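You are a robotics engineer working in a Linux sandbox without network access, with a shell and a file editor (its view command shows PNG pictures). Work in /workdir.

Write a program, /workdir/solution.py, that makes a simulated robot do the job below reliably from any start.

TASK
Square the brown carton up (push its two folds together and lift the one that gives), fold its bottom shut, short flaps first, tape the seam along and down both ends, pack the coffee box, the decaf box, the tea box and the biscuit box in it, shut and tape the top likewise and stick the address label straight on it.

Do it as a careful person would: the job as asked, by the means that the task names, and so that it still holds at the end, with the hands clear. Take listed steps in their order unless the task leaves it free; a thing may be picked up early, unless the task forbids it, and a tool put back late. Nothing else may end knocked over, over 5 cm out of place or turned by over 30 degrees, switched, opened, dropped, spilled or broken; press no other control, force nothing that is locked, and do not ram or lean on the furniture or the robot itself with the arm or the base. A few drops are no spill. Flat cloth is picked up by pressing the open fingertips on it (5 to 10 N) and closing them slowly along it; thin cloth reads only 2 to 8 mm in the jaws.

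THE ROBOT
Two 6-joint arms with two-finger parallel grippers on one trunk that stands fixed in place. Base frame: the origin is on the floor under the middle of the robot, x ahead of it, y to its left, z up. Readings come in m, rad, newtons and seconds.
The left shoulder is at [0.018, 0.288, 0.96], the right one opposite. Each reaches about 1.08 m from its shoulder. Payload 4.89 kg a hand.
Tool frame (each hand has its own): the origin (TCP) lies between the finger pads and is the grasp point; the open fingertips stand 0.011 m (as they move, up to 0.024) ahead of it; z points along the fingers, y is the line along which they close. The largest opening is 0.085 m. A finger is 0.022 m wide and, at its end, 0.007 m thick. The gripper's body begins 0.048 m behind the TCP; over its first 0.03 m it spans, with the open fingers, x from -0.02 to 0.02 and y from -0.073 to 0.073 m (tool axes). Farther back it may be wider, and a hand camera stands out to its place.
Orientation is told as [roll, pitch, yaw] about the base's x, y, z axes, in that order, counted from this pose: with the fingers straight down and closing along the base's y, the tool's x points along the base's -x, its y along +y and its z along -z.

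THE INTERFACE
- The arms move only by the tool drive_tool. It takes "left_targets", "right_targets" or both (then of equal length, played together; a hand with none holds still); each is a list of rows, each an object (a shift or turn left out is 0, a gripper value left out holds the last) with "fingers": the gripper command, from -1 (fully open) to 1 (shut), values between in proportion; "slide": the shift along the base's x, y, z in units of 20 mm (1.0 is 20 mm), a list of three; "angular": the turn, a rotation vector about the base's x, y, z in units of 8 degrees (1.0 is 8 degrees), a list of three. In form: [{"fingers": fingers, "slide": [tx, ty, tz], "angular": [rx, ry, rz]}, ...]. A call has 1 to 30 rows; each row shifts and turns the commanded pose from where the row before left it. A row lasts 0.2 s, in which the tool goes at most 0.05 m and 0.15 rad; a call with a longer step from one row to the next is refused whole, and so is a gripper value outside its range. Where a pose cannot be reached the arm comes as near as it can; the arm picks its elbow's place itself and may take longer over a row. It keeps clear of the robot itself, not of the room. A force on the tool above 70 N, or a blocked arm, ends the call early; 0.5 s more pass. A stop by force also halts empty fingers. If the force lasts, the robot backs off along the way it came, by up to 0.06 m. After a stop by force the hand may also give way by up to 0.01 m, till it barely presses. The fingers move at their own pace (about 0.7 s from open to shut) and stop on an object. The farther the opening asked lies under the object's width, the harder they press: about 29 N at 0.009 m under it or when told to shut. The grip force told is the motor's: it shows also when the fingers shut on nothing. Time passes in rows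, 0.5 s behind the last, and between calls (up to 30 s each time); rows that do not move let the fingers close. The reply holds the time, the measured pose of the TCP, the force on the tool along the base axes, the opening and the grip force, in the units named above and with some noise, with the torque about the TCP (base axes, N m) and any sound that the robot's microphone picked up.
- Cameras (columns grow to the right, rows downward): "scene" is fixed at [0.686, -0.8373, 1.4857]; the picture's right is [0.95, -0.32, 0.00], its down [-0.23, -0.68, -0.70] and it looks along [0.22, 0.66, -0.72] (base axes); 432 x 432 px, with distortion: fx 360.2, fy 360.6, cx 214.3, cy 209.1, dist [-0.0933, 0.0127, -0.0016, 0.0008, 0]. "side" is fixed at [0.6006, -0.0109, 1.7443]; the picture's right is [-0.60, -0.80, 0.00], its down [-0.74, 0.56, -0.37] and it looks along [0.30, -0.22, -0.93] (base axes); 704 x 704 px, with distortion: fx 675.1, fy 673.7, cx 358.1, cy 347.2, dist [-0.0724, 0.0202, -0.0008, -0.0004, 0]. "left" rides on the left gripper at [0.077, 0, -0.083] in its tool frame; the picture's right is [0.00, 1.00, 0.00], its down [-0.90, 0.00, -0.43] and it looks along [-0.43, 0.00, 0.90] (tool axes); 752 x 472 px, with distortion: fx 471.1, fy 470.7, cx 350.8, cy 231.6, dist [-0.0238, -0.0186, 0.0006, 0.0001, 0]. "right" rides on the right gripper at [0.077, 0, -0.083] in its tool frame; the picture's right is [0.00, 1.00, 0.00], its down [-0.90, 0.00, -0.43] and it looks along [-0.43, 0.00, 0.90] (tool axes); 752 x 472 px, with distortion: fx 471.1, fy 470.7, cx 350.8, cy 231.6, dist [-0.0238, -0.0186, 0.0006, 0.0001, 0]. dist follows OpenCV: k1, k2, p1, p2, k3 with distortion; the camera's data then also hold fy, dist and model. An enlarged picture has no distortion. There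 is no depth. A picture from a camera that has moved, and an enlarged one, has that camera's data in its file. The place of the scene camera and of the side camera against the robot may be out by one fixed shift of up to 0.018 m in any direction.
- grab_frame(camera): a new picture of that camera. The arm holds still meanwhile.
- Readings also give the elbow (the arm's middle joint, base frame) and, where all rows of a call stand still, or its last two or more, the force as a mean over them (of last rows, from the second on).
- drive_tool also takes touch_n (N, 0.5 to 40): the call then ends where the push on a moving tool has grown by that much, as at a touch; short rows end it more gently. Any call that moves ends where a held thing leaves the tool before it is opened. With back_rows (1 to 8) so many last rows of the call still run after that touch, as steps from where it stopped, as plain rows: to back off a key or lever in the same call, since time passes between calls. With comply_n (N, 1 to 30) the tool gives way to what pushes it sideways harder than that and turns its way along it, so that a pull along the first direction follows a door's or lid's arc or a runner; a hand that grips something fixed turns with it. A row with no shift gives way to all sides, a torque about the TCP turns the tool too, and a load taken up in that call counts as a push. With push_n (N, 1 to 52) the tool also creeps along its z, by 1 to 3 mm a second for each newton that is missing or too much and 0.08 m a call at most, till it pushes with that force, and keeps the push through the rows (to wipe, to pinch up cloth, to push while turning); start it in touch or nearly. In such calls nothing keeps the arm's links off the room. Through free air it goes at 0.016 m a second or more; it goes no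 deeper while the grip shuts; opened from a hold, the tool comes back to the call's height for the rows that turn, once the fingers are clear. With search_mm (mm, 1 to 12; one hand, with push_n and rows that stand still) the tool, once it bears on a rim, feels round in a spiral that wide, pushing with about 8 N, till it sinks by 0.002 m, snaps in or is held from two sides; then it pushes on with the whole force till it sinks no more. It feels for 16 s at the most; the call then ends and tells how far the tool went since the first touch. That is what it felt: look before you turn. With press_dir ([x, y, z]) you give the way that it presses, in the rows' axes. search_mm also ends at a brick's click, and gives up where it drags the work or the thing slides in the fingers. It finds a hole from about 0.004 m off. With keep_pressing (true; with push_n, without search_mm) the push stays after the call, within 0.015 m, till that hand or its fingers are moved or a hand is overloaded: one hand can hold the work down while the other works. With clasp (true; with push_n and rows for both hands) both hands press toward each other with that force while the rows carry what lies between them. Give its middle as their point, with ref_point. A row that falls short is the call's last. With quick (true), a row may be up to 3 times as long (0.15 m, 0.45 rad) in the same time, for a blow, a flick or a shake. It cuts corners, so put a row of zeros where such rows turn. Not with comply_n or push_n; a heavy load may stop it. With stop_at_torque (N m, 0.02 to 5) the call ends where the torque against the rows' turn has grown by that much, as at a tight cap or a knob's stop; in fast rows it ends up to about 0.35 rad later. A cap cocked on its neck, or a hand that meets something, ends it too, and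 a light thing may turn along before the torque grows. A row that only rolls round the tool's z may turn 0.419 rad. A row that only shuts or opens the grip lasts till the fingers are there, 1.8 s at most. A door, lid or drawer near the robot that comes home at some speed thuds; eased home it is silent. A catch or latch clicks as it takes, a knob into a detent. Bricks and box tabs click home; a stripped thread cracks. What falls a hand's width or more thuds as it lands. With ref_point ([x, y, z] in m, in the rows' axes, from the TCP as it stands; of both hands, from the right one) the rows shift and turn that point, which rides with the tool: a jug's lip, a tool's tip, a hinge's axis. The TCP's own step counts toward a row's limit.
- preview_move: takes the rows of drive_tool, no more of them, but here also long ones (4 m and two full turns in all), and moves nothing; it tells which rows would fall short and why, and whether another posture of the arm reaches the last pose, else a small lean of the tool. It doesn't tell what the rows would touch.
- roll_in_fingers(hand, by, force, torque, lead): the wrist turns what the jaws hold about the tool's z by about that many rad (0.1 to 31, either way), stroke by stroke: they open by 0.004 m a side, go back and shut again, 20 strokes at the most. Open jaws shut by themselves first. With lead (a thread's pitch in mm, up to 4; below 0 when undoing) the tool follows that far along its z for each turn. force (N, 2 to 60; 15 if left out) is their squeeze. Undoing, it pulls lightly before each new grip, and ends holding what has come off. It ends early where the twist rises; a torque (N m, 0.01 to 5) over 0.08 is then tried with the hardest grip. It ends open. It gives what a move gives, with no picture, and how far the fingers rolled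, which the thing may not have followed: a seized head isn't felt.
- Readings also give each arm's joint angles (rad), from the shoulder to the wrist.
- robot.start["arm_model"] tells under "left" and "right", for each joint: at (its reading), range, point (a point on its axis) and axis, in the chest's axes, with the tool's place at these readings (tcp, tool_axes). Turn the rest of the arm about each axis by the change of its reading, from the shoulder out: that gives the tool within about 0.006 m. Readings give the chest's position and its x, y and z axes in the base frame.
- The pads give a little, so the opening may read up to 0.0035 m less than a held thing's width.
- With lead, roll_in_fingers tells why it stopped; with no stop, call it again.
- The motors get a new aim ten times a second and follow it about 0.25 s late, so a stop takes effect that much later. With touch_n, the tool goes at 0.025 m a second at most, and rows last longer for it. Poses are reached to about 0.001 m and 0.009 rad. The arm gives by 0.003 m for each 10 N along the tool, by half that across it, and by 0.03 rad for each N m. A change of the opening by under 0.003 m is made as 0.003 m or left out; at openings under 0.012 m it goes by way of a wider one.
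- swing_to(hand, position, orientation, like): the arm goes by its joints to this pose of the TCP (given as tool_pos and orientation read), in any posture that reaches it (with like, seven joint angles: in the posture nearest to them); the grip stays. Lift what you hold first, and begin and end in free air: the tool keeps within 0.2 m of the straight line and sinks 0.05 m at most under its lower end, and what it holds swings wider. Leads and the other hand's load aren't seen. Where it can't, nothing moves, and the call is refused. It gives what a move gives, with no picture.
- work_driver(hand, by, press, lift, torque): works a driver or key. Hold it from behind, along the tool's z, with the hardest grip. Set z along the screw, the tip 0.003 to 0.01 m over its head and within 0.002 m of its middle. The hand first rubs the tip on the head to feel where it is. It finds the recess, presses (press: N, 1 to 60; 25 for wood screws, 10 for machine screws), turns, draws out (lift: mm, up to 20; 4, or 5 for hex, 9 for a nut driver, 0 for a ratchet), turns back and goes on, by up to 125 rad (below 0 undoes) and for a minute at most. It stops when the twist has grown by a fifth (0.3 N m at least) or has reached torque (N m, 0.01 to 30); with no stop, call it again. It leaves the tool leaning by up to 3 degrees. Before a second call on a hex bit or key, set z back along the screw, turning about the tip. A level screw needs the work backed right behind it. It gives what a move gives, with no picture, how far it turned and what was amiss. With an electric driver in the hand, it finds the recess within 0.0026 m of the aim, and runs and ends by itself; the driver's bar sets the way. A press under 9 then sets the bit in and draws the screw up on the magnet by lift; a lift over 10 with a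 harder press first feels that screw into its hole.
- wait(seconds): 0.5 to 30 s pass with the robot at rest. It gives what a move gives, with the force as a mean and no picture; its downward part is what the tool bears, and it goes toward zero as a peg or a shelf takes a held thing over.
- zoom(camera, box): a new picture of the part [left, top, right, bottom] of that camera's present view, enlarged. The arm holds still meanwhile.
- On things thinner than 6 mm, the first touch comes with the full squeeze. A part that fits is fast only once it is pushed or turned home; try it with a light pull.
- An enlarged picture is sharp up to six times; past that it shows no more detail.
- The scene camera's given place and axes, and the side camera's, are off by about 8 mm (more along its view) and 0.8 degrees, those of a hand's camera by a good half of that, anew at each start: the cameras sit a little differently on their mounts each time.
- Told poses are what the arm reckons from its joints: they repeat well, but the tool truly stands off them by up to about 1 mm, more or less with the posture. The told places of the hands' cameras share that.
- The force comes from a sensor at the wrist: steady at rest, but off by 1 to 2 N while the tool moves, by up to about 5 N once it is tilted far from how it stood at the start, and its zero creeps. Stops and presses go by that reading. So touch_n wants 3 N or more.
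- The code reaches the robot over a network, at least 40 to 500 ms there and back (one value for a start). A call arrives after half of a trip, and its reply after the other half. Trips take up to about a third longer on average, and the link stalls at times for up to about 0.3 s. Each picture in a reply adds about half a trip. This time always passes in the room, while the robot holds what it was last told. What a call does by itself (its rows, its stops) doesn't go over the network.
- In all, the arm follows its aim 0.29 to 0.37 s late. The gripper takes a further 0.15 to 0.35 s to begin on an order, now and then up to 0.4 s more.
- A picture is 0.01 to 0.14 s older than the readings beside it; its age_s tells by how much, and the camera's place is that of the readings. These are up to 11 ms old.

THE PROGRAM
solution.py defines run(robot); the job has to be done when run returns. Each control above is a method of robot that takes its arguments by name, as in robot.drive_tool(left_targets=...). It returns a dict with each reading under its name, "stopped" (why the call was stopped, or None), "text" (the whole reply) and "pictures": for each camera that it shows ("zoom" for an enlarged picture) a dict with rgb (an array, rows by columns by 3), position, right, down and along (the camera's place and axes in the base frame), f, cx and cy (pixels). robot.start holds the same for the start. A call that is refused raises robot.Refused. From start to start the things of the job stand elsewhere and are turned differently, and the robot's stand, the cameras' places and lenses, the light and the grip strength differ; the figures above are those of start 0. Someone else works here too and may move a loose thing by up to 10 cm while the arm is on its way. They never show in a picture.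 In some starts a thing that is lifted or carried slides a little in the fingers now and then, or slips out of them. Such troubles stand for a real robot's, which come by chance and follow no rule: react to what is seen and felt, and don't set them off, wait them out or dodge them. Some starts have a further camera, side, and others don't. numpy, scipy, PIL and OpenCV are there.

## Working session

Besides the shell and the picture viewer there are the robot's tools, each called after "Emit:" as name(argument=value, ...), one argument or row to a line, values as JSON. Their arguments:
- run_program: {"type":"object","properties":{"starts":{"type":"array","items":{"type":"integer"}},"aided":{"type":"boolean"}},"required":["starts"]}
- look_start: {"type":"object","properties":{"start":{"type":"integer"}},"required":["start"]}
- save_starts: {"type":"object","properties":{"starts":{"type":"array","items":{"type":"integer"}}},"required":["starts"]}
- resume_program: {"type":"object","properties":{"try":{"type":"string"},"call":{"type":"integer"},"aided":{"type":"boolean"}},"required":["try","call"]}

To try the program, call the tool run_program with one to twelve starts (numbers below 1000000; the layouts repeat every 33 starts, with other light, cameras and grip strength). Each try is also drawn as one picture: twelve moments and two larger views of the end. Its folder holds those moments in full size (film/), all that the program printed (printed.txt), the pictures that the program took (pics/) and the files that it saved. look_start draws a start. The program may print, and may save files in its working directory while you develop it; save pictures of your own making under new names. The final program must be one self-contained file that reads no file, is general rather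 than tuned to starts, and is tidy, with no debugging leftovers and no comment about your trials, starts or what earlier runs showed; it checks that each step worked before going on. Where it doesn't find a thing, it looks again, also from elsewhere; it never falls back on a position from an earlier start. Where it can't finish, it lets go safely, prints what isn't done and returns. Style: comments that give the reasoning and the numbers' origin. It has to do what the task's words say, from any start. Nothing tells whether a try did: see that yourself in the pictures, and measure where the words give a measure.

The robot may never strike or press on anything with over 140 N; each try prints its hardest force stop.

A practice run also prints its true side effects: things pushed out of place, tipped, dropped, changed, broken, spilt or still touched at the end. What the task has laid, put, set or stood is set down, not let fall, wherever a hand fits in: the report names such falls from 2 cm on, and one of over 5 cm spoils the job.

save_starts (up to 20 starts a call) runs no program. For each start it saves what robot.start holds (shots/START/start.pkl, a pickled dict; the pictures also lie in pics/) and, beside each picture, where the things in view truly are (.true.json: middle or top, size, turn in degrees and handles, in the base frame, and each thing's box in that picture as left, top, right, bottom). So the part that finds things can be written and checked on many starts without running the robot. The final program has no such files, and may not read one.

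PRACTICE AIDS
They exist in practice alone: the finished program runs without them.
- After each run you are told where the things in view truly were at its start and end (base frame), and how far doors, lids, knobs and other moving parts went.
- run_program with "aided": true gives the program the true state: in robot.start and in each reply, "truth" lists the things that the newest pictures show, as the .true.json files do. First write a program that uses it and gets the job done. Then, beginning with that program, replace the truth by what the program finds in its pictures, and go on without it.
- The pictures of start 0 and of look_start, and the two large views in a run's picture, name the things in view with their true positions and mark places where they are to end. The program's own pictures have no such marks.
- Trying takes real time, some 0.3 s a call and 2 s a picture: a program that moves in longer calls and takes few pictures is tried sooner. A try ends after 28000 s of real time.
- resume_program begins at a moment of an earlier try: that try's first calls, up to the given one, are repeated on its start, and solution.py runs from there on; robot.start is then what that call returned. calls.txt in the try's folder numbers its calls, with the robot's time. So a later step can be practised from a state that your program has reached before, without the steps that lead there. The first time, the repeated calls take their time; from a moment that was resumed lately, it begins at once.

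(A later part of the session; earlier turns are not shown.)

```bash
cd /workdir && sed -n 686,1016p src/d_job.py
```

```text
    # ------------------------------------------------------------ taping

    def gun_way(self, place, grasp):
        """Poses that roll the gripped gun up on the edge of its nose, lift it and swing it to the right.

        Lifted level, it would turn in a weak grip under its own weight, which lies 70 mm ahead of
        the fingers. Rolled by 55 degrees it bears mostly on one jaw. So it goes level only for want of room.
        """
        around, shares = self.obstacles(but="gun"), np.linspace(0, 1, 12)
        for yaw in (0, -15, -30, -45):
            turns = [rot(Z, yaw * share) @ rot(X, 55 * share) for share in shares]
            way = [Pose(GUN_NOSE + turn @ (grasp.p - GUN_NOSE), turn @ grasp.R, 0.0) for turn in turns]
            way += [Pose(way[-1].p + Z * 0.19 * share, rot(Z, yaw - (70 + yaw) * share) @ rot(X, 55 + 15 * share) @ grasp.R, 0.0)
                    for share in shares[1:]]
            way = [place.pose(pose) for pose in way]
            if all(in_reach(RIGHT, pose) and min(block.gap(arm_balls(RIGHT, pose)) for block in around) > 0.005 for pose in way[5:]):
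                return way
        return [moved(place.pose(grasp), Z * 0.1 * share) for share in shares]

    def take_gun(self):
        """Grip the handle from above; only a gun that has been dropped may need the hand leant or turned."""
        arms = self.arms
        grasps = [Pose(GUN_GRIP, rot(Z, spin) @ rot(Y, pitch) @ DOWN, 0.05) for spin in (0, 180) for pitch in (0, 15, -15, 30, -30)]
        for _ in range(6):
            before = self.gun
            picture = self.look(RIGHT, Place(before.at(0.05), 0).at(-0.1, 0, 0.33), before.at(0.08))
            self.gun = self.find_again("gun", [picture], before.origin)
            if not self.gun.near(before, 0.03, 15):
                continue
            grasp = next((grasp for grasp in grasps if all(in_reach(RIGHT, moved(place.pose(grasp), Z * up))
                                                           for place in (self.gun, self.gun_home) for up in (0, 0.1))), None)
            if grasp is None:
                raise Trouble("the tape gun is out of reach")
            pose = self.gun.pose(grasp)
            self.travel(RIGHT, moved(pose, Z * 0.06))
            blocked = arms.go(RIGHT, pose, step=0.005, touch=8)
            if not blocked and arms.take(RIGHT, HANDLE_WIDTH, 0.0, gun_balls(grasp)):
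                self.carried, self.gun = Carried("gun", RIGHT, grasp._replace(w=0.0), self.gun), None
                return arms.follow({RIGHT: self.gun_way(self.carried.source, self.carried.grasp)})
            arms.grip(RIGHT, pose.w)
            arms.go(RIGHT, moved(pose, Z * 0.07), step=0.015)
        raise Trouble("the tape gun could not be picked up")

    def put_gun_back(self):
        way = self.gun_way(self.gun_home, self.carried.grasp)[::-1]
        self.travel(RIGHT, way[0], step=0.03)
        self.arms.follow({RIGHT: [moved(pose, Z * 0.01) for pose in way[1:]]})
        # A drooping nose lands first; the bench turns the gun level again in the fingers with under 6 N.
        self.set_down(way[-1], 0.05, force=9)
        self.gun = self.gun_home
        self.arms.shift(RIGHT, Z * 0.07, step=0.02)

    def see_gun(self):
        """How the gun sits in the fingers: while it hangs level, its weight can turn it in them."""
        grip = Place(self.arms.aim[RIGHT].p, self.carton.yaw)
        self.arms.pressing[RIGHT] = self.arms.aim[RIGHT]
        for across in (0, -0.04):
            picture = self.look(LEFT, grip.at(across, 0.28, 0.1), grip.origin, grip.yaw - 90)
            grasp = self.eyes.gun_grasp(picture, self.arms.pose(RIGHT))
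            if grasp and np.linalg.norm(rotvec(grasp.R @ DOWN)) < math.radians(20):
                return grasp
        raise Trouble("the tape gun does not sit well in the fingers")

    def lay_tape(self):
        """One strip up the right end, along the seam and down the left end.

        The tape sticks from about 4 N on, while 0.9 N m about the grip prises the jaws open. So the
        gun points at each face as squarely as the wrist allows, though always with its roller
        trailing: a leading roller catches on the carton's edge.
        """
        arms, top, end = self.arms, self.shape.middle + HALF_SHUT, HALF_LONG + CARD
        felt = np.zeros(3)  # how far the faces lie from where they seemed, in the carton's axes
        soft = 0.0009       # what the wrist gives, at the roller, for each newton across the gun

        def roller(y, z, facing, trail, force=0.0, off=0.0):
            """The pose that presses the roller on a point whose surface faces that far from up."""
            normal = vec(0, sin(facing), cos(facing))
            nose, side = vec(0, -sin(trail), -cos(trail)), vec(0, -cos(trail), sin(trail))
            gun = np.c_[nose, side, np.cross(nose, side)]
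            lever = gun @ (GUN_ROLLER - grasp.p)
            across = normal - unit(lever) * (normal @ unit(lever))
            centre = vec(0, y, top + z) + felt + normal * (ROLLER_RADIUS + off)
            return self.carton.pose(Pose(centre - lever - force * (GIVE * normal + soft * across), gun @ grasp.R, 0.0))

        def drive(*poses, step=0.008, settle=False):
            """Gives the force at the end."""
            arms.follow({RIGHT: list(poses)}, step=step, turn=5, settle=settle)
            return arms.force(RIGHT)

        def press(y, z, facing, trail, force, give):
            inward = -vec(0, sin(facing), cos(facing))
            felt[:] += inward * arms.bear(RIGHT, roller(y, z, facing, trail, force), self.carton.axes @ inward, force, zero, give)

        grasp = Pose(GUN_GRIP, DOWN)
        self.travel(RIGHT, roller(-end, -0.05, -90, 13, off=0.05), step=0.03, turn=5)
        grasp = self.see_gun()
        self.hold_seam()
        arms.heard.clear()
        zero = drive(roller(-end, -0.05, -90, 13, off=0.015), step=0.015, settle=True)
        press(-end, -0.05, -90, 13, 5.8, GIVE + soft)
        # The corner is a step: the short flap's crease lies 7.5 mm under the long flaps' top.
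        drive(roller(-end, -0.014, -90, 13, 5.8), roller(-end, -0.0075, -85, 14, 4), roller(-end, -0.0075, -70, 16, 3),
              *(roller(-HALF_LONG, 0, *turn) for turn in ((-60, 18, 2), (-40, 22, 2), (-20, 26, 3), (0, 28, 5))), step=0.02)
        press(-0.104, 0, 0, 28, 8, 0.0005)
        drive(roller(-0.06, 0, 0, 28, 8))
        if "rip" not in arms.heard:
            raise Trouble("no tape comes off the roll")

        steep = next((trail for trail in (70, 68) if in_reach(RIGHT, roller(end, -0.055, 90, trail, 6), 0)), 66)

        def corner():  # the roller goes wide round the second one, so that it is sure to be off the top
            return [roller(HALF_LONG, 0, 0, 34, 6), roller(HALF_LONG, 0, 25, 46, 3), roller(HALF_LONG, 0, 55, 58, off=0.003),
                    roller(end, -0.004, 80, 66, off=0.006), roller(end, -0.014, 90, steep, off=0.006)]

        # The tape now holds the flaps. The left hand leaves the seam for the far left corner,
        # where it leans so that its arm leaves the most room for the right one.
        passing = np.vstack([balls for pose in corner()
                             for balls in (arm_balls(RIGHT, pose) + (0, 0, 0, ARM_MARGIN), placed(gun_balls(grasp), pose.p, pose.R))])
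        holds = [self.carton.pose(tip_at(vec(0.066, y, top + 0.007), lean(toward, 60, -158), 0.0))
                 for y in (0.07, 0.088) for toward in np.arange(45, 66, 2.5)]
        hold = max(holds, key=lambda pose: (in_reach(LEFT, moved(pose, Z * 0.04), 0.006),
                                            min(0.03, ball_gap(arm_balls(LEFT, pose), passing))))
        arms.pressing[RIGHT] = arms.aim[RIGHT]
        arms.shift(LEFT, Z * 0.04, step=0.012)
        self.travel(LEFT, moved(hold, Z * 0.04))
        arms.bear(LEFT, moved(hold, -Z * 0.009), -Z, 22, arms.force(LEFT))

        for y in (-0.06, 0.02, 0.1):
            drive(roller(y, 0, 0, 28, 8))
            press(y, 0, 0, 28, 8, 0.0005)
        zero = drive(*corner(), settle=True)
        press(end, -0.014, 90, steep, 6, 0.0007)
        drive(roller(end, -0.055, 90, steep, 6), step=0.005)
        # As the gun is drawn away, the tape parts at the last point pressed.
        drive(roller(end, -0.055, 90, 66, off=0.015), roller(end, -0.05, 90, 30, off=0.045),
              roller(end, 0.06, 90, 22, off=0.06), roller(0, 0.06, 0, 20), step=0.015)
        arms.shift(LEFT, Z * 0.04, step=0.015)

    def taped(self):
        top = self.shape.middle + HALF_SHUT
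        pictures = [self.look(hand, self.carton.at(-0.05, SIDE[hand] * 0.3, top + 0.16), self.carton.at(0, SIDE[hand] * 0.08, top + 0.02),
                              self.carton.yaw - SIDE[hand] * 78) for hand in HANDS]
        found = self.eyes.carton(pictures, self.bench.place.origin, self.carton, [Shape(self.shape.kind, 90, 90, 90, 90)])
        return bool(found) and self.eyes.taped(pictures, found[0], top)

    def seal(self, most):
        """Fold the upper flaps and tape them. A strip that has a gap is covered with a whole one."""
        kind = self.shape.kind
        while not (self.strips[kind] and self.taped()):
            self.fold(most)
            if self.strips[kind] == 3:
                if self.shape.near < 90:
                    raise Trouble("the tape does not hold the flaps")
                return print("The tape holds the flaps, but is not seen to run from end to end.")
            self.take_gun()
            self.lay_tape()
            self.strips[kind] += 1
            self.put_gun_back()

    # ------------------------------------------------------------ the label

    def label_grasp(self):
        """A hand and its pose that pinch the label's overhang from the front, or None."""
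        for pitch, hand in itertools.product((25, 32, 39), HANDS):
            axes = pinch_axes(hand, pitch)
            pose = self.label.pose(tip_at(vec(PINCHED - LABEL_LONG / 2, 0, LABEL_HEIGHT), axes, 0.0))._replace(w=0.03)
            before = moved(pose, -self.label.axes[:, 0] * 0.04)
            if in_reach(hand, pose) and in_reach(hand, moved(pose, Z * 0.1)) and all(
                    block.gap(arm_balls(hand, each)) > 0.01 for each in (pose, before) for block in self.obstacles(but="feeder")):
                return hand, pose
        return None

    def slide_aside(self):
        """Move the shut carton along the bench's edge until it no longer stands before the label."""
        start = self.carton
        for shift in sorted(np.arange(-0.24, 0.3, 0.02), key=abs):
            self.carton = goal = Place(start.origin + Y * shift, start.yaw)
            fingers = centred_block(goal, 0.16, 0.4, 0.1).foot()
            if (self.label_grasp() and min(block.gap(fingers) for block in gun_blocks(self.gun)) > 0
                    and all(in_reach(hand, goal.pose(edge_at(vec(0, SIDE[hand] * y, 0.08), end_axes(hand, 33, -38), 0.0)))
                            for hand in HANDS for y in (HALF_LONG, HALF_LONG + 0.055))):
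                self.carton = start
                return self.clasp(goal)
        raise Trouble("the label cannot be reached")

    def take_label(self):
        arms = self.arms
        for _ in range(5):
            before = self.label
            hand = LEFT if before.origin[1] > -0.05 else RIGHT
            self.label = self.find_again("label", [self.look(hand, before.at(-0.17, 0, 0.3), before.at(z=LABEL_HEIGHT))], before.origin)
            if self.label_grasp() is None:
                self.slide_aside()
                self.see_carton()
                continue
            hand, pose = self.label_grasp()
            ahead = self.label.axes[:, 0]
            self.travel(hand, moved(pose, Z * 0.03 - ahead * 0.04), room=0.1)
            # The label bends about the feeder's edge, 13 mm beyond the fingertips: they are to point at it.
            pinch = moved(pose, -Z * 0.013 * pose.R[2, 2] / (pose.R[:, 2] @ ahead))
            arms.follow({hand: [moved(pose, -ahead * 0.04), pose, pinch]}, step=0.008)
            arms.grip(hand, 0.0)
            arms.follow({hand: [moved(pinch._replace(w=0.0), Z * up - ahead * back) for up, back in ((0.03, 0.005), (0.125, 0.02))]},
                        step=0.008)
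            return hand
        raise Trouble("the label could not be picked up")

    def see_label(self, hand, guess, parts):
        """The label on or over the carton, seen along its middle line, where its bend does not mislead."""
        top = 2 * HALF_SHUT
        return self.eyes.label(self.look(hand, guess.at(0, SIDE[hand] * 0.13, top + 0.26), guess.at(0, -SIDE[hand] * 0.03, top),
                                         guess.yaw - SIDE[hand] * 90), guess, parts)

    def stick_label(self):
        """Lower the label on the near flap, drooping end first, and press it on from the middle outward."""
        arms, top, half = self.arms, 2 * HALF_SHUT, LABEL_WIDE / 2
        self.see_carton()
        hand = self.take_label()
        other, side = OTHER[hand], SIDE[hand]
        seat = self.carton.shifted(-HALF_WIDE / 2)

        def holding(place, y, z, pitch, opening=0.0):
            return place.pose(tip_at(vec(0, side * y, top + z), rot(Z, -side * 90) @ pinch_axes(hand, pitch), opening))

        def over(y, z, opening=0.03):
            return seat.pose(tip_at(vec(0, side * y, top + z), rot(X, side * 6) @ rot(Y, -6) @ rot(Z, side * 90) @ DOWN, opening))

        def dab(ys, opening):  # rubbing would drag the carton along
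            arms.follow({other: [over(y, z, opening) for y in ys for z in (0.008, deep, deep, 0.008)]}, step=0.008)

        self.travel(hand, holding(seat, 0.045, 0.13, 5), room=0.15, step=0.02)
        arms.go(hand, holding(seat, 0.045, 0.06, 5), step=0.006)
        arms.pressing[hand] = arms.aim[hand]
        # Only its end touches so far, and slides freely: a label that has turned in the fingers can be set straight.
        seen = self.see_label(other, seat, [np.array([(x, side * y, top + z) for x in (-half, half) for y, z in ((-0.079, 0), (0.05, 0.062))])])
        if seen is None:
            raise Trouble("the label is not in the fingers")
        straight = Place(seat.points(seen.local(seat.origin) * X), 2 * seat.yaw - seen.yaw)
        arms.follow({hand: [holding(straight, *way) for way in ((0.045, 0.06, 5), (0.055, 0.03, 20), (0.059, 0.014, 32))]},
                    step=0.005, turn=4)
        arms.pressing[hand] = arms.aim[hand]
        self.travel(other, over(0, 0.04))
        deep = -0.002 - arms.bear(other, over(0, -0.002), -Z, 10, arms.force(other))
        dab((0, -0.023, -0.046, -0.069), 0.03)
        arms.follow({other: [over(0.012, 0.008), over(0.012, deep)]}, step=0.008)
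        arms.pressing[other] = arms.aim[other]
        # Pinned down, the label peels off the lower finger as that is drawn back.
        arms.go(hand, holding(straight, 0.059, 0.014, 32, 0.013))
        arms.go(hand, holding(straight, 0.1, 0.014, 32, 0.013), step=0.004)
        arms.go(hand, holding(straight, 0.19, 0.07, 32, 0.013), step=0.015)
        dab((0.012, 0.03, 0.05, 0.069), 0.03)
        dab(span(0.069, -0.069, 0.024), 0.046)
        arms.shift(other, Z * 0.05)
        seen = self.see_label(other, seat, [corners((-half, half), (-LABEL_LONG / 2, LABEL_LONG / 2), [top])])
        if seen is None or not seen.near(seat, 0.02, 5):
            print("The label does not seem to lie straight on the carton.")

    # ------------------------------------------------------------ the whole

    def prepare(self):
        self.survey()
        self.spot = self.choose_spot()

    def steps(self):
        lying = Shape("lying")
        return [("find the things", self.prepare), ("square the carton", self.square),
                ("shut and tape the bottom", lambda: self.seal(132)),
                ("lay it on its side", lambda: self.tip_over(Shape("inverted", 90, 90, 90, 90), lying)),
                ("stand it upright", lambda: self.tip_over(lying, Shape("upright"))), ("pack the boxes", self.pack),
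                ("shut and tape the top", lambda: self.seal(97)), ("stick the label on", self.stick_label)]

    def let_go(self):
        """Take the hands off the work, and put down what they still carry."""
        arms = self.arms
        arms.pressing.clear()
        for hand in HANDS:
            pose = arms.aim[hand]
            if pose.p[2] < self.eyes.height + 0.38:
                back = pose if arms.load[hand] is not None else moved(pose, -pose.R[:, 2] * 0.025)
                arms.follow({hand: [back, self.above(hand, back, 0.15)]}, step=0.015)
        if self.carried and arms.load[self.carried.hand] is not None:
            if self.carried.name == "gun":
                self.put_gun_back()
            else:
                self.park_box([self.work_zone()])
        for hand in HANDS:
            self.rest(hand)

    def recover(self):
        """After a trouble: let go, find what has slipped from the fingers and fetch the gun home."""
        self.let_go()
        if self.carried:
            name, point = self.carried.name, self.arms.lost_at
            if name == "gun":
                below = Place((*point[:2], self.eyes.height), 0)
                self.gun = self.find_again(name, [self.look(RIGHT, below.at(-0.08, 0, 0.45), below.at(0.08))], below.origin)
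            else:
                self.boxes[name] = self.search_box(name, point)
            self.carried = None
        if self.gun and not self.gun.near(self.gun_home or self.gun, 0.04, 20):
            self.take_gun()
            self.put_gun_back()

    def attempt(self, name, step):
        try:
            step()
            return True
        except (Trouble, self.arms.robot.Refused) as trouble:
            print(f"Could not {name}: {trouble}.")
            return False

    def carry_out(self, name, step):
        """Try a step until it works. No try begins with something in a hand, or lying no one knows where."""
        for _ in range(7):
            if self.attempt(name, step):
                return True
            if not any(self.attempt("recover", self.recover) for _ in range(3)) and self.carried:
                break
        return False

    def work(self):
        steps = self.steps()
        for index, (name, step) in enumerate(steps):
            if not self.carry_out(name, step):
                return print("Not done: " + "; ".join(name for name, _ in steps[index:]) + ".")
        self.attempt("let go", self.let_go)
        print("All steps are done.")


def run(robot):
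    Job(robot).work()
```

```bash
cd /workdir && cat src/a_geometry.py
```

```text
"""Square a flat carton, tape its bottom, pack four boxes, tape its top and label it.

Lengths are in metres, angles in degrees unless a name says otherwise, forces in newtons.
Everything is found with the two hand cameras and by touch. The carton is worked at the
bench's near edge, where both arms reach it. In the carton's own axes x points away from
the robot across the seam, y to the left along the seam and z up from the bench.
"""
import itertools
import math
import re
from collections import Counter, namedtuple

import cv2
import numpy as np
from scipy.optimize import least_squares
from scipy.spatial.transform import Rotation

X, Y, Z = np.eye(3)
LEFT, RIGHT = "left", "right"
HANDS = (LEFT, RIGHT)
SIDE = {LEFT: 1, RIGHT: -1}
OTHER = {LEFT: RIGHT, RIGHT: LEFT}

# The carton, as measured on it. Its creases turn about the card's inner face.
CARD = 0.0035
HALF_LONG, HALF_WIDE = 0.11, 0.075      # half the inner length and width
LONG_HINGE, SHORT_HINGE = 0.051, 0.047  # flap creases, from the middle of the walls
FLAP = 0.075
HALF_TUBE = LONG_HINGE + FLAP           # middle of the walls to the edge of an open flap
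HALF_SHUT = LONG_HINGE + CARD           # middle of the walls to the outside of a shut end
HALF_FLAT = HALF_LONG + HALF_WIDE       # middle of the flat carton to either fold

# The goods (length, width, height), in the order in which the task names them.
BOXES = {"coffee": (0.090, 0.056, 0.042), "decaf": (0.090, 0.056, 0.042),
         "tea": (0.075, 0.052, 0.040), "biscuit": (0.085, 0.048, 0.038)}

# The tape gun, lying on its side: x from the handle's middle to the nose, z up.
GUN_GRIP = np.array([0.047, 0.0, 0.0325])  # as near the heavy roll as the fingers fit
GUN_HUB = np.array([0.1205, 0.0264, 0.029])
GUN_ROLLER = np.array([0.228, -0.034, 0.029])
GUN_NOSE = np.array([0.228, -0.044, 0.0])  # where it bears on the bench when it is rolled to that side
ROLLER_RADIUS = 0.012
HANDLE_WIDTH = 0.022

# The label lies on the feeder and overhangs its front.
LABEL_LONG, LABEL_WIDE, LABEL_HEIGHT = 0.160, 0.062, 0.075


class Trouble(Exception):
    """A step went wrong. It is begun again, from what is seen then."""


def vec(*values):
    return np.array(values, float)


def unit(v):
    return np.asarray(v, float) / np.linalg.norm(v)


def sin(degrees):
    return np.sin(np.radians(degrees))


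def cos(degrees):
    return np.cos(np.radians(degrees))


def rot(axis, degrees):
    return Rotation.from_rotvec(unit(axis) * math.radians(degrees)).as_matrix()


def rotvec(matrix):
    return Rotation.from_matrix(matrix).as_rotvec()


def wrap(degrees, period=360):
    return (degrees + period / 2) % period - period / 2


def span(first, last, step):
    """Evenly spaced values from first to last, no farther apart than step."""
    return np.linspace(first, last, int(abs(last - first) / step) + 2)


# A hand's TCP, its axes (columns) and its opening; an opening of None holds the last one.
Pose = namedtuple("Pose", "p R w", defaults=[None])
DOWN = np.diag([-1.0, 1.0, -1.0])  # fingers down, closing along y, camera toward the robot
OPEN = 0.085
HALF_FINGER = 0.011


def tip_length(opening):
    """How far the fingertips stand ahead of the TCP; they advance as they close."""
    return float(np.interp(opening, [0.02, 0.04, 0.06, OPEN], [0.0241, 0.0224, 0.019, 0.011]))


def tip_at(point, axes, opening, across=0.0):
    """The pose that puts the fingers' end (shifted along the tool's x) on a point."""
    return Pose(point - axes @ vec(across, 0, tip_length(opening)), axes, opening)


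def moved(pose, shift):
    return pose._replace(p=pose.p + shift)


def lean(toward, tilt, spin=0.0):
    """Axes of a hand spun about the vertical, its wrist then tilted toward a heading."""
    return rot(rot(Z, toward) @ Y, tilt) @ rot(Z, spin) @ DOWN


class Place:
    """A point on the bench and a heading: the axes of a thing that stands there."""

    def __init__(self, origin, yaw):
        self.origin, self.yaw = np.asarray(origin, float), float(yaw)
        self.axes = rot(Z, yaw)

    def at(self, x=0.0, y=0.0, z=0.0):
        return self.origin + self.axes @ vec(x, y, z)

    def points(self, local):
        return self.origin + np.asarray(local) @ self.axes.T

    def local(self, points):
        return (np.asarray(points) - self.origin) @ self.axes

    def pose(self, local):
        return Pose(self.points(local.p), self.axes @ local.R, local.w)

    def shifted(self, x=0.0, y=0.0, turn=0.0):
        return Place(self.at(x, y), self.yaw + turn)

    def toward(self, other, share, turn_share=None):
        turn = wrap(other.yaw - self.yaw) * (share if turn_share is None else turn_share)
        return Place(self.origin + (other.origin - self.origin) * share, self.yaw + turn)

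    def near(self, other, distance, angle, period=360):
        return (np.linalg.norm(self.origin - other.origin) < distance
                and abs(wrap(self.yaw - other.yaw, period)) < angle)


class Block:
    """A box-shaped obstacle, given by two opposite corners in the axes of a place."""

    def __init__(self, place, low, high):
        self.place, self.low, self.high = place, np.asarray(low, float), np.asarray(high, float)

    def gap(self, balls):
        """The least distance to any of the balls (rows of x, y, z, radius)."""
        p = self.place.local(balls[:, :3])
        outside = np.maximum(self.low - p, p - self.high)
        distance = np.linalg.norm(np.maximum(outside, 0), axis=1) + np.minimum(outside.max(1), 0)
        return float((distance - balls[:, 3]).min())

    def foot(self):
        """Small balls all over its foot, to measure gaps on the bench."""
        grid = itertools.product(span(self.low[0], self.high[0], 0.02), span(self.low[1], self.high[1], 0.02), [0.01])
        points = self.place.points(list(grid))
        return np.c_[points, np.full(len(points), 0.001)]


def centred_block(place, length, width, height):
    return Block(place, (-length / 2, -width / 2, 0), (length / 2, width / 2, height))
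```

```bash
cd /workdir && cat src/b_arms.py
```

```text
# ---------------------------------------------------------------- the arms

# Link lengths, first-joint positions and joint ranges (rad) from the robot's arm model.
UPPER_ARM, FOREARM, WRIST_OFFSET, WRIST, TOOL = 0.4254, 0.392, 0.134, 0.1, 0.242
SHOULDER = {hand: vec(0.06, 0.42 * SIDE[hand], 0.96) for hand in HANDS}
JOINT_LOW = vec(-2.95, -1.64, 0.05, -1.13, 0.15, -2.95)  # the wrist stays off its singularity
JOINT_HIGH = vec(2.95, 1.94, 2.84, 4.74, 2.95, 2.95)
ARM_MARGIN = 0.03  # the robot itself keeps its arms about this far apart
GIVE = 0.0004  # metres that a pressing hand and the carton give for each newton

Posture = namedtuple("Posture", "q slack elbow bend wrist normal")


def posture(hand, pose):
    """Joint angles (rad), spare reach and link positions of the elbow-up arm at a pose."""
    s = -SIDE[hand]
    z = pose.R[:, 2]
    wrist = pose.p - TOOL * z - SHOULDER[hand]
    heading = (math.atan2(wrist[1], wrist[0])
               - s * math.asin(min(1.0, WRIST_OFFSET / math.hypot(wrist[0], wrist[1]))))
    out = vec(math.cos(heading), math.sin(heading), 0)
    normal = s * np.cross(Z, out)
    q5 = math.acos(np.clip(z @ normal, -1, 1))
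    pitch = math.atan2(-z @ out, -z[2])
    link = math.cos(pitch) * out - math.sin(pitch) * Z
    bend = wrist - WRIST * link
    reach = math.hypot(bend @ out, bend[2])
    q3 = math.acos(np.clip((reach ** 2 - UPPER_ARM ** 2 - FOREARM ** 2) / (2 * UPPER_ARM * FOREARM), -1, 1))
    q2 = math.atan2(bend @ out, bend[2]) - math.atan2(FOREARM * math.sin(q3), UPPER_ARM + FOREARM * math.cos(q3))
    q4 = (q2 + q3 - pitch + 1.337) % (2 * math.pi) - 1.337
    q6 = s * math.atan2(-pose.R[:, 0] @ np.cross(z, link), -pose.R[:, 0] @ link)
    elbow = UPPER_ARM * (math.sin(q2) * out + math.cos(q2) * Z)
    return Posture(vec(s * heading, q2, q3, q4, q5, q6), UPPER_ARM + FOREARM - reach,
                   elbow + SHOULDER[hand], bend + SHOULDER[hand], wrist + SHOULDER[hand], normal)


def pose_from_joints(hand, q, opening=None):
    s = -SIDE[hand]
    out = vec(math.cos(s * q[0]), math.sin(s * q[0]), 0)
    normal = s * np.cross(Z, out)
    pitch = q[1] + q[2] - q[3]
    link = math.cos(pitch) * out - math.sin(pitch) * Z
    wrist = (SHOULDER[hand] + WRIST * link + WRIST_OFFSET * normal
             + UPPER_ARM * (math.sin(q[1]) * out + math.cos(q[1]) * Z)
             + FOREARM * (math.sin(q[1] + q[2]) * out + math.cos(q[1] + q[2]) * Z))
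    z = normal * math.cos(q[4]) - (math.sin(pitch) * out + math.cos(pitch) * Z) * math.sin(q[4])
    x = -math.cos(q[5]) * link - math.sin(s * q[5]) * np.cross(z, link)
    return Pose(wrist + TOOL * z, np.c_[x, np.cross(z, x), z], opening)


def in_reach(hand, pose, spare=0.012):
    arm = posture(hand, pose)
    return arm.slack > spare and bool(np.all(arm.q > JOINT_LOW) and np.all(arm.q < JOINT_HIGH))


def leaning_to_reach(hand, points, axes, opening, most=45):
    """The axes, tilted toward the shoulder no more than it takes to reach all the points."""
    back = SHOULDER[hand] - np.mean(points, axis=0)
    for tilt in range(0, most + 1, 3):
        tilted = rot(np.cross(Z, back), tilt) @ axes
        if all(in_reach(hand, tip_at(point, tilted, opening)) for point in points):
            return tilted
    raise Trouble(f"the {hand} arm does not reach {np.round(points[0], 2)}")


def rod(start, end, radius):
    """A row of balls that stands for a rounded rod."""
    count = int(np.linalg.norm(np.subtract(end, start)) / (0.8 * radius)) + 2
    return np.c_[np.linspace(start, end, count), np.full(count, radius)]


def placed(balls, origin, axes):
    return np.c_[balls[:, :3] @ axes.T + origin, balls[:, 3]]


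def hand_balls(opening):
    """The gripper with its camera, in the tool's axes."""
    tip = tip_length(opening)
    parts = [rod((0, 0, -0.23), (0, 0, -0.1), 0.04), rod((0, -0.02, -0.07), (0, 0.02, -0.07), 0.022),
             [(0.08, 0, -0.102, 0.026)], rod((-0.042, 0, -0.11), (-0.042, 0, -0.095), 0.017)]
    knuckle = np.interp(opening, [0, OPEN], [0.043, 0.056])
    for s in (1, -1):
        parts += [rod((0, s * knuckle, -0.08), (0, s * knuckle, -0.055), 0.02),
                  rod((0, s * knuckle, -0.05), (0, s * (opening / 2 + 0.014), tip - 0.047), 0.017),
                  rod((0, s * (opening / 2 + 0.004), tip - 0.04), (0, s * (opening / 2 + 0.003), tip - 0.009), 0.009)]
    return np.vstack(parts)


def arm_balls(hand, pose, load=None):
    """The whole arm at a pose, with what it carries (balls in the tool's axes)."""
    arm = posture(hand, pose)
    inward, link = arm.normal, (arm.wrist - arm.bend) / WRIST
    forearm_end = arm.bend - 0.127 * inward
    gripper = hand_balls(pose.w) if load is None else np.vstack([hand_balls(pose.w), load])
    return np.vstack([rod(SHOULDER[hand] + 0.138 * inward, arm.elbow + 0.138 * inward, 0.056),
                      rod(arm.elbow, arm.elbow + 0.15 * inward, 0.06), rod(arm.elbow, forearm_end, 0.044),
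                      [(*forearm_end, 0.066)], rod(forearm_end, arm.bend, 0.044),
                      rod(arm.bend - 0.025 * link, arm.wrist + 0.015 * link, 0.046),
                      placed(gripper, pose.p, pose.R)])


def ball_gap(first, second):
    distance = np.linalg.norm(first[:, None, :3] - second[None, :, :3], axis=2)
    return float((distance - first[:, 3:] - second[:, 3]).min())


class Arms:
    """Drives both hands through absolute poses and keeps track of what the robot was told."""

    def __init__(self, robot):
        self.robot, self.reply = robot, robot.start
        self.aim = {hand: self.pose(hand)._replace(w=OPEN) for hand in HANDS}
        self.load = dict.fromkeys(HANDS)  # balls of what each hand carries
        self.empty = {}                   # the opening under which that is gone
        self.lost_at = None               # where a hand was when it last lost something
        self.pressing = {}                # hands that are to keep bearing on the work
        self.heard = set()                # sounds, since this was last emptied

    def pose(self, hand):
        turn = Rotation.from_euler("xyz", self.reply[f"{hand}_orientation"]).as_matrix()
        return Pose(np.array(self.reply[f"{hand}_tool_pos"]), turn @ DOWN, self.opening(hand))

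    def force(self, hand):
        return np.array(self.reply[f"{hand}_wrist_force"])

    def opening(self, hand):
        return self.reply[f"{hand}_gripper_width"]

    def follow(self, paths, step=0.04, turn=7.0, touch=None, settle=False):
        """Drive hands through lists of poses together. Tells whether a touch ended it.

        step and turn are the most that one row (0.2 s) may go, so they set the speed.
        With settle, rows of rest are added, over which the robot averages the force.
        """
        for hand in paths:
            self.pressing.pop(hand, None)
        count = max(map(len, paths.values()))
        paths = {hand: list(path) + [path[-1]] * (count - len(path)) for hand, path in paths.items()}
        rows = self._split(paths, step, turn)
        rows += rows[-1:] * (3 if settle else 0)
        interruptions = 0
        while rows:
            batch, rows = rows[:30], rows[30:]
            stop = self._send(batch, touch)
            if stop is None:
                continue
            if "force on the tool changed" in stop:
                self._press_again()
                return True
            # Two parted fingers that leave a surface are reported as having lost something, and a
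            # row that passes near the other arm can fall short; both only need carrying on.
            interruptions += 1
            if not ("held thing" in stop or "out of reach" in stop) or interruptions > 5:
                raise Trouble(stop)
            self._press_again()
            rest = batch[int(re.search(r"row (\d+)", stop).group(1)) - 1:] + rows or batch[-1:]
            rows = self._split({hand: [row[hand] for row in rest] for hand in paths}, step, turn)
        return False

    def go(self, hand, pose, **how):
        return self.follow({hand: [pose]}, **how)

    def shift(self, hand, by, **how):
        return self.go(hand, moved(self.aim[hand], by), **how)

    def grip(self, hand, opening):
        self.go(hand, self.aim[hand]._replace(w=opening))
        return self.opening(hand)

    def feel(self, hand, expected, way, within=0.016, force=4.0):
        """Feel along a way for a surface expected at a pose. Gives how much farther it lay, or None."""
        if not self.follow({hand: [moved(expected, -way * within), moved(expected, way * within)]}, step=0.004, touch=force):
            return None
        return float((self.aim[hand].p - expected.p) @ way)

    def bear(self, hand, pose, way, force, zero, give=GIVE, tries=5):
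        """Go to a pose, then along a way until the hand presses with a force, and keep pressing.

        zero is the force reading in free air. Gives how far the pose had to be corrected.
        """
        extra = 0.0
        for attempt in range(tries):
            self.go(hand, moved(pose, way * extra), step=0.006, settle=True)
            missing = force - (zero - self.force(hand)) @ way
            if abs(missing) < max(0.8, 0.15 * force) or attempt == tries - 1:
                break
            extra += np.clip(missing * give, -0.006, 0.006)
        if missing > 0.6 * force:
            raise Trouble(f"the {hand} hand finds nothing to press on")
        self.pressing[hand] = self.aim[hand]
        return extra

    def take(self, hand, width, opening, balls):
        """Close the jaws to an opening. Tells whether they stop on a thing of that width, which is then carried.

        The pads give up to 2 mm on these things, and empty jaws end within 1 mm of what is asked.
        """
        self.empty[hand] = max(width - 0.003, opening + 0.0015)
        if self.empty[hand] < self.grip(hand, opening) < width + 0.003:
            self.load[hand] = balls
        return self.load[hand] is not None

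    def _press_again(self):
        """A stop makes both arms yield, so a hand that was pressing has to lean in again."""
        if self.pressing:
            self._send([dict(self.pressing)], None)

    def _split(self, paths, step, turn):
        rows, last = [], {hand: self.aim[hand] for hand in paths}
        for goal in zip(*paths.values()):
            goal = {hand: pose if pose.w is not None else pose._replace(w=last[hand].w)
                    for hand, pose in zip(paths, goal)}
            shifts = {hand: goal[hand].p - last[hand].p for hand in paths}
            turns = {hand: rotvec(goal[hand].R @ last[hand].R.T) for hand in paths}
            count = max(1, *(math.ceil(max(np.linalg.norm(shifts[hand]) / step,
                                           np.linalg.norm(turns[hand]) / math.radians(turn))) for hand in paths))
            for share in np.arange(1, count + 1) / count:
                rows.append({hand: Pose(last[hand].p + shifts[hand] * share,
                                        Rotation.from_rotvec(turns[hand] * share).as_matrix() @ last[hand].R,
                                        goal[hand].w) for hand in paths})
            last = goal
        return rows

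    def _send(self, batch, touch):
        """One call of the robot. Gives the reason why it ended early, or None."""
        call = {} if touch is None else {"touch_n": touch}
        for hand in batch[0]:
            poses = [self.aim[hand]] + [row[hand] for row in batch]
            call[f"{hand}_targets"] = [{"slide": ((pose.p - last.p) / 0.02).tolist(),
                                        "angular": (np.degrees(rotvec(pose.R @ last.R.T)) / 8).tolist(),
                                        **({"fingers": 1 - 2 * pose.w / OPEN} if pose.w != last.w else {})}
                                       for last, pose in zip(poses, poses[1:])]
        self.reply = self.robot.drive_tool(**call)
        self.aim.update(batch[-1])
        lines = self.reply["text"].splitlines()
        self.heard.update(word for line in lines if line.startswith("heard") for word in re.findall(r"\w+", line))
        stop = next((line for line in lines if line.startswith("stopped") or "out of reach" in line), None)
        if stop:  # the robot now takes the measured poses for the commanded ones
            for hand in HANDS if self.reply["stopped"] else batch[0]:
                self.aim[hand] = self.pose(hand)._replace(w=self.aim[hand].w)
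        for hand in HANDS:
            if self.load[hand] is not None and (stop and "held thing" in stop and f"({hand}" in stop
                                                or self.opening(hand) < self.empty[hand]):
                self.load[hand], self.lost_at = None, self.pose(hand).p
                raise Trouble(f"the {hand} hand has lost what it carried")
        return stop

    def apart(self, hand, pose):
        """The gap that the other arm leaves to a hand at a pose."""
        return ball_gap(arm_balls(hand, pose._replace(w=self.aim[hand].w if pose.w is None else pose.w), self.load[hand]),
                        arm_balls(OTHER[hand], self.aim[OTHER[hand]], self.load[OTHER[hand]]))

    def route(self, hand, goal, obstacles, margin=0.012):
        """Poses that lead to the goal clear of the obstacles and the other arm, or None.

        The joints move evenly from pose to pose, which keeps them within their ranges. Where
        the direct way is blocked, both ends are lifted, and then also drawn toward the shoulder.
        """
        start = self.aim[hand]
        goal = goal if goal.w is not None else goal._replace(w=start.w)
        other = arm_balls(OTHER[hand], self.aim[OTHER[hand]], self.load[OTHER[hand]])
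        widest = max(start.w, goal.w) if self.load[hand] is None else self.opening(hand)

        def gaps(pose):
            balls = arm_balls(hand, pose._replace(w=widest), self.load[hand])
            return vec(ball_gap(balls, other) - 0.02, *(block.gap(balls) for block in obstacles))

        def between(first, second):
            q0, q1 = posture(hand, first).q, posture(hand, second).q
            count = int(max(np.abs(q1 - q0).max() / 0.08, np.linalg.norm(second.p - first.p) / 0.03)) + 1
            return [pose_from_joints(hand, q, goal.w) for q in np.linspace(q0, q1, count + 1)[1:]]

        def raised(pose, height, drawn):
            point = pose.p + drawn * unit((SHOULDER[hand] - pose.p) * (1, 1, 0))
            point[2] = max(point[2], height)
            axes = leaning_to_reach(hand, [point + pose.R[:, 2] * tip_length(goal.w)], pose.R, goal.w)
            return Pose(point, axes, goal.w)

        if not in_reach(hand, goal, 0.004):
            return None
        # An end that already lies closer than the margin may keep that distance.
        needed = np.minimum(margin, np.minimum(gaps(start), gaps(goal)) - 0.003)
        low = min(start.p[2], goal.p[2])
        for drawn, lift in itertools.product(((0, 0), (0.12, 0), (0, 0.12), (0.12, 0.12), (0.25, 0.25)),
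                                             (0, 0.05, 0.1, 0.16, 0.22, 0.3, 0.38)):
            try:
                stops = [start, raised(start, low + lift, 0), raised(start, low + lift, drawn[0]),
                         raised(goal, low + lift, drawn[1]), raised(goal, low + lift, 0), goal]
            except Trouble:
                continue
            path = [pose for first, second in zip(stops, stops[1:])
                    if np.linalg.norm(first.p - second.p) > 1e-6 or not np.allclose(first.R, second.R)
                    for pose in between(first, second)]
            if all(np.all(gaps(pose) >= needed) for pose in path):
                return path[:-1] + [goal]
        return None
```

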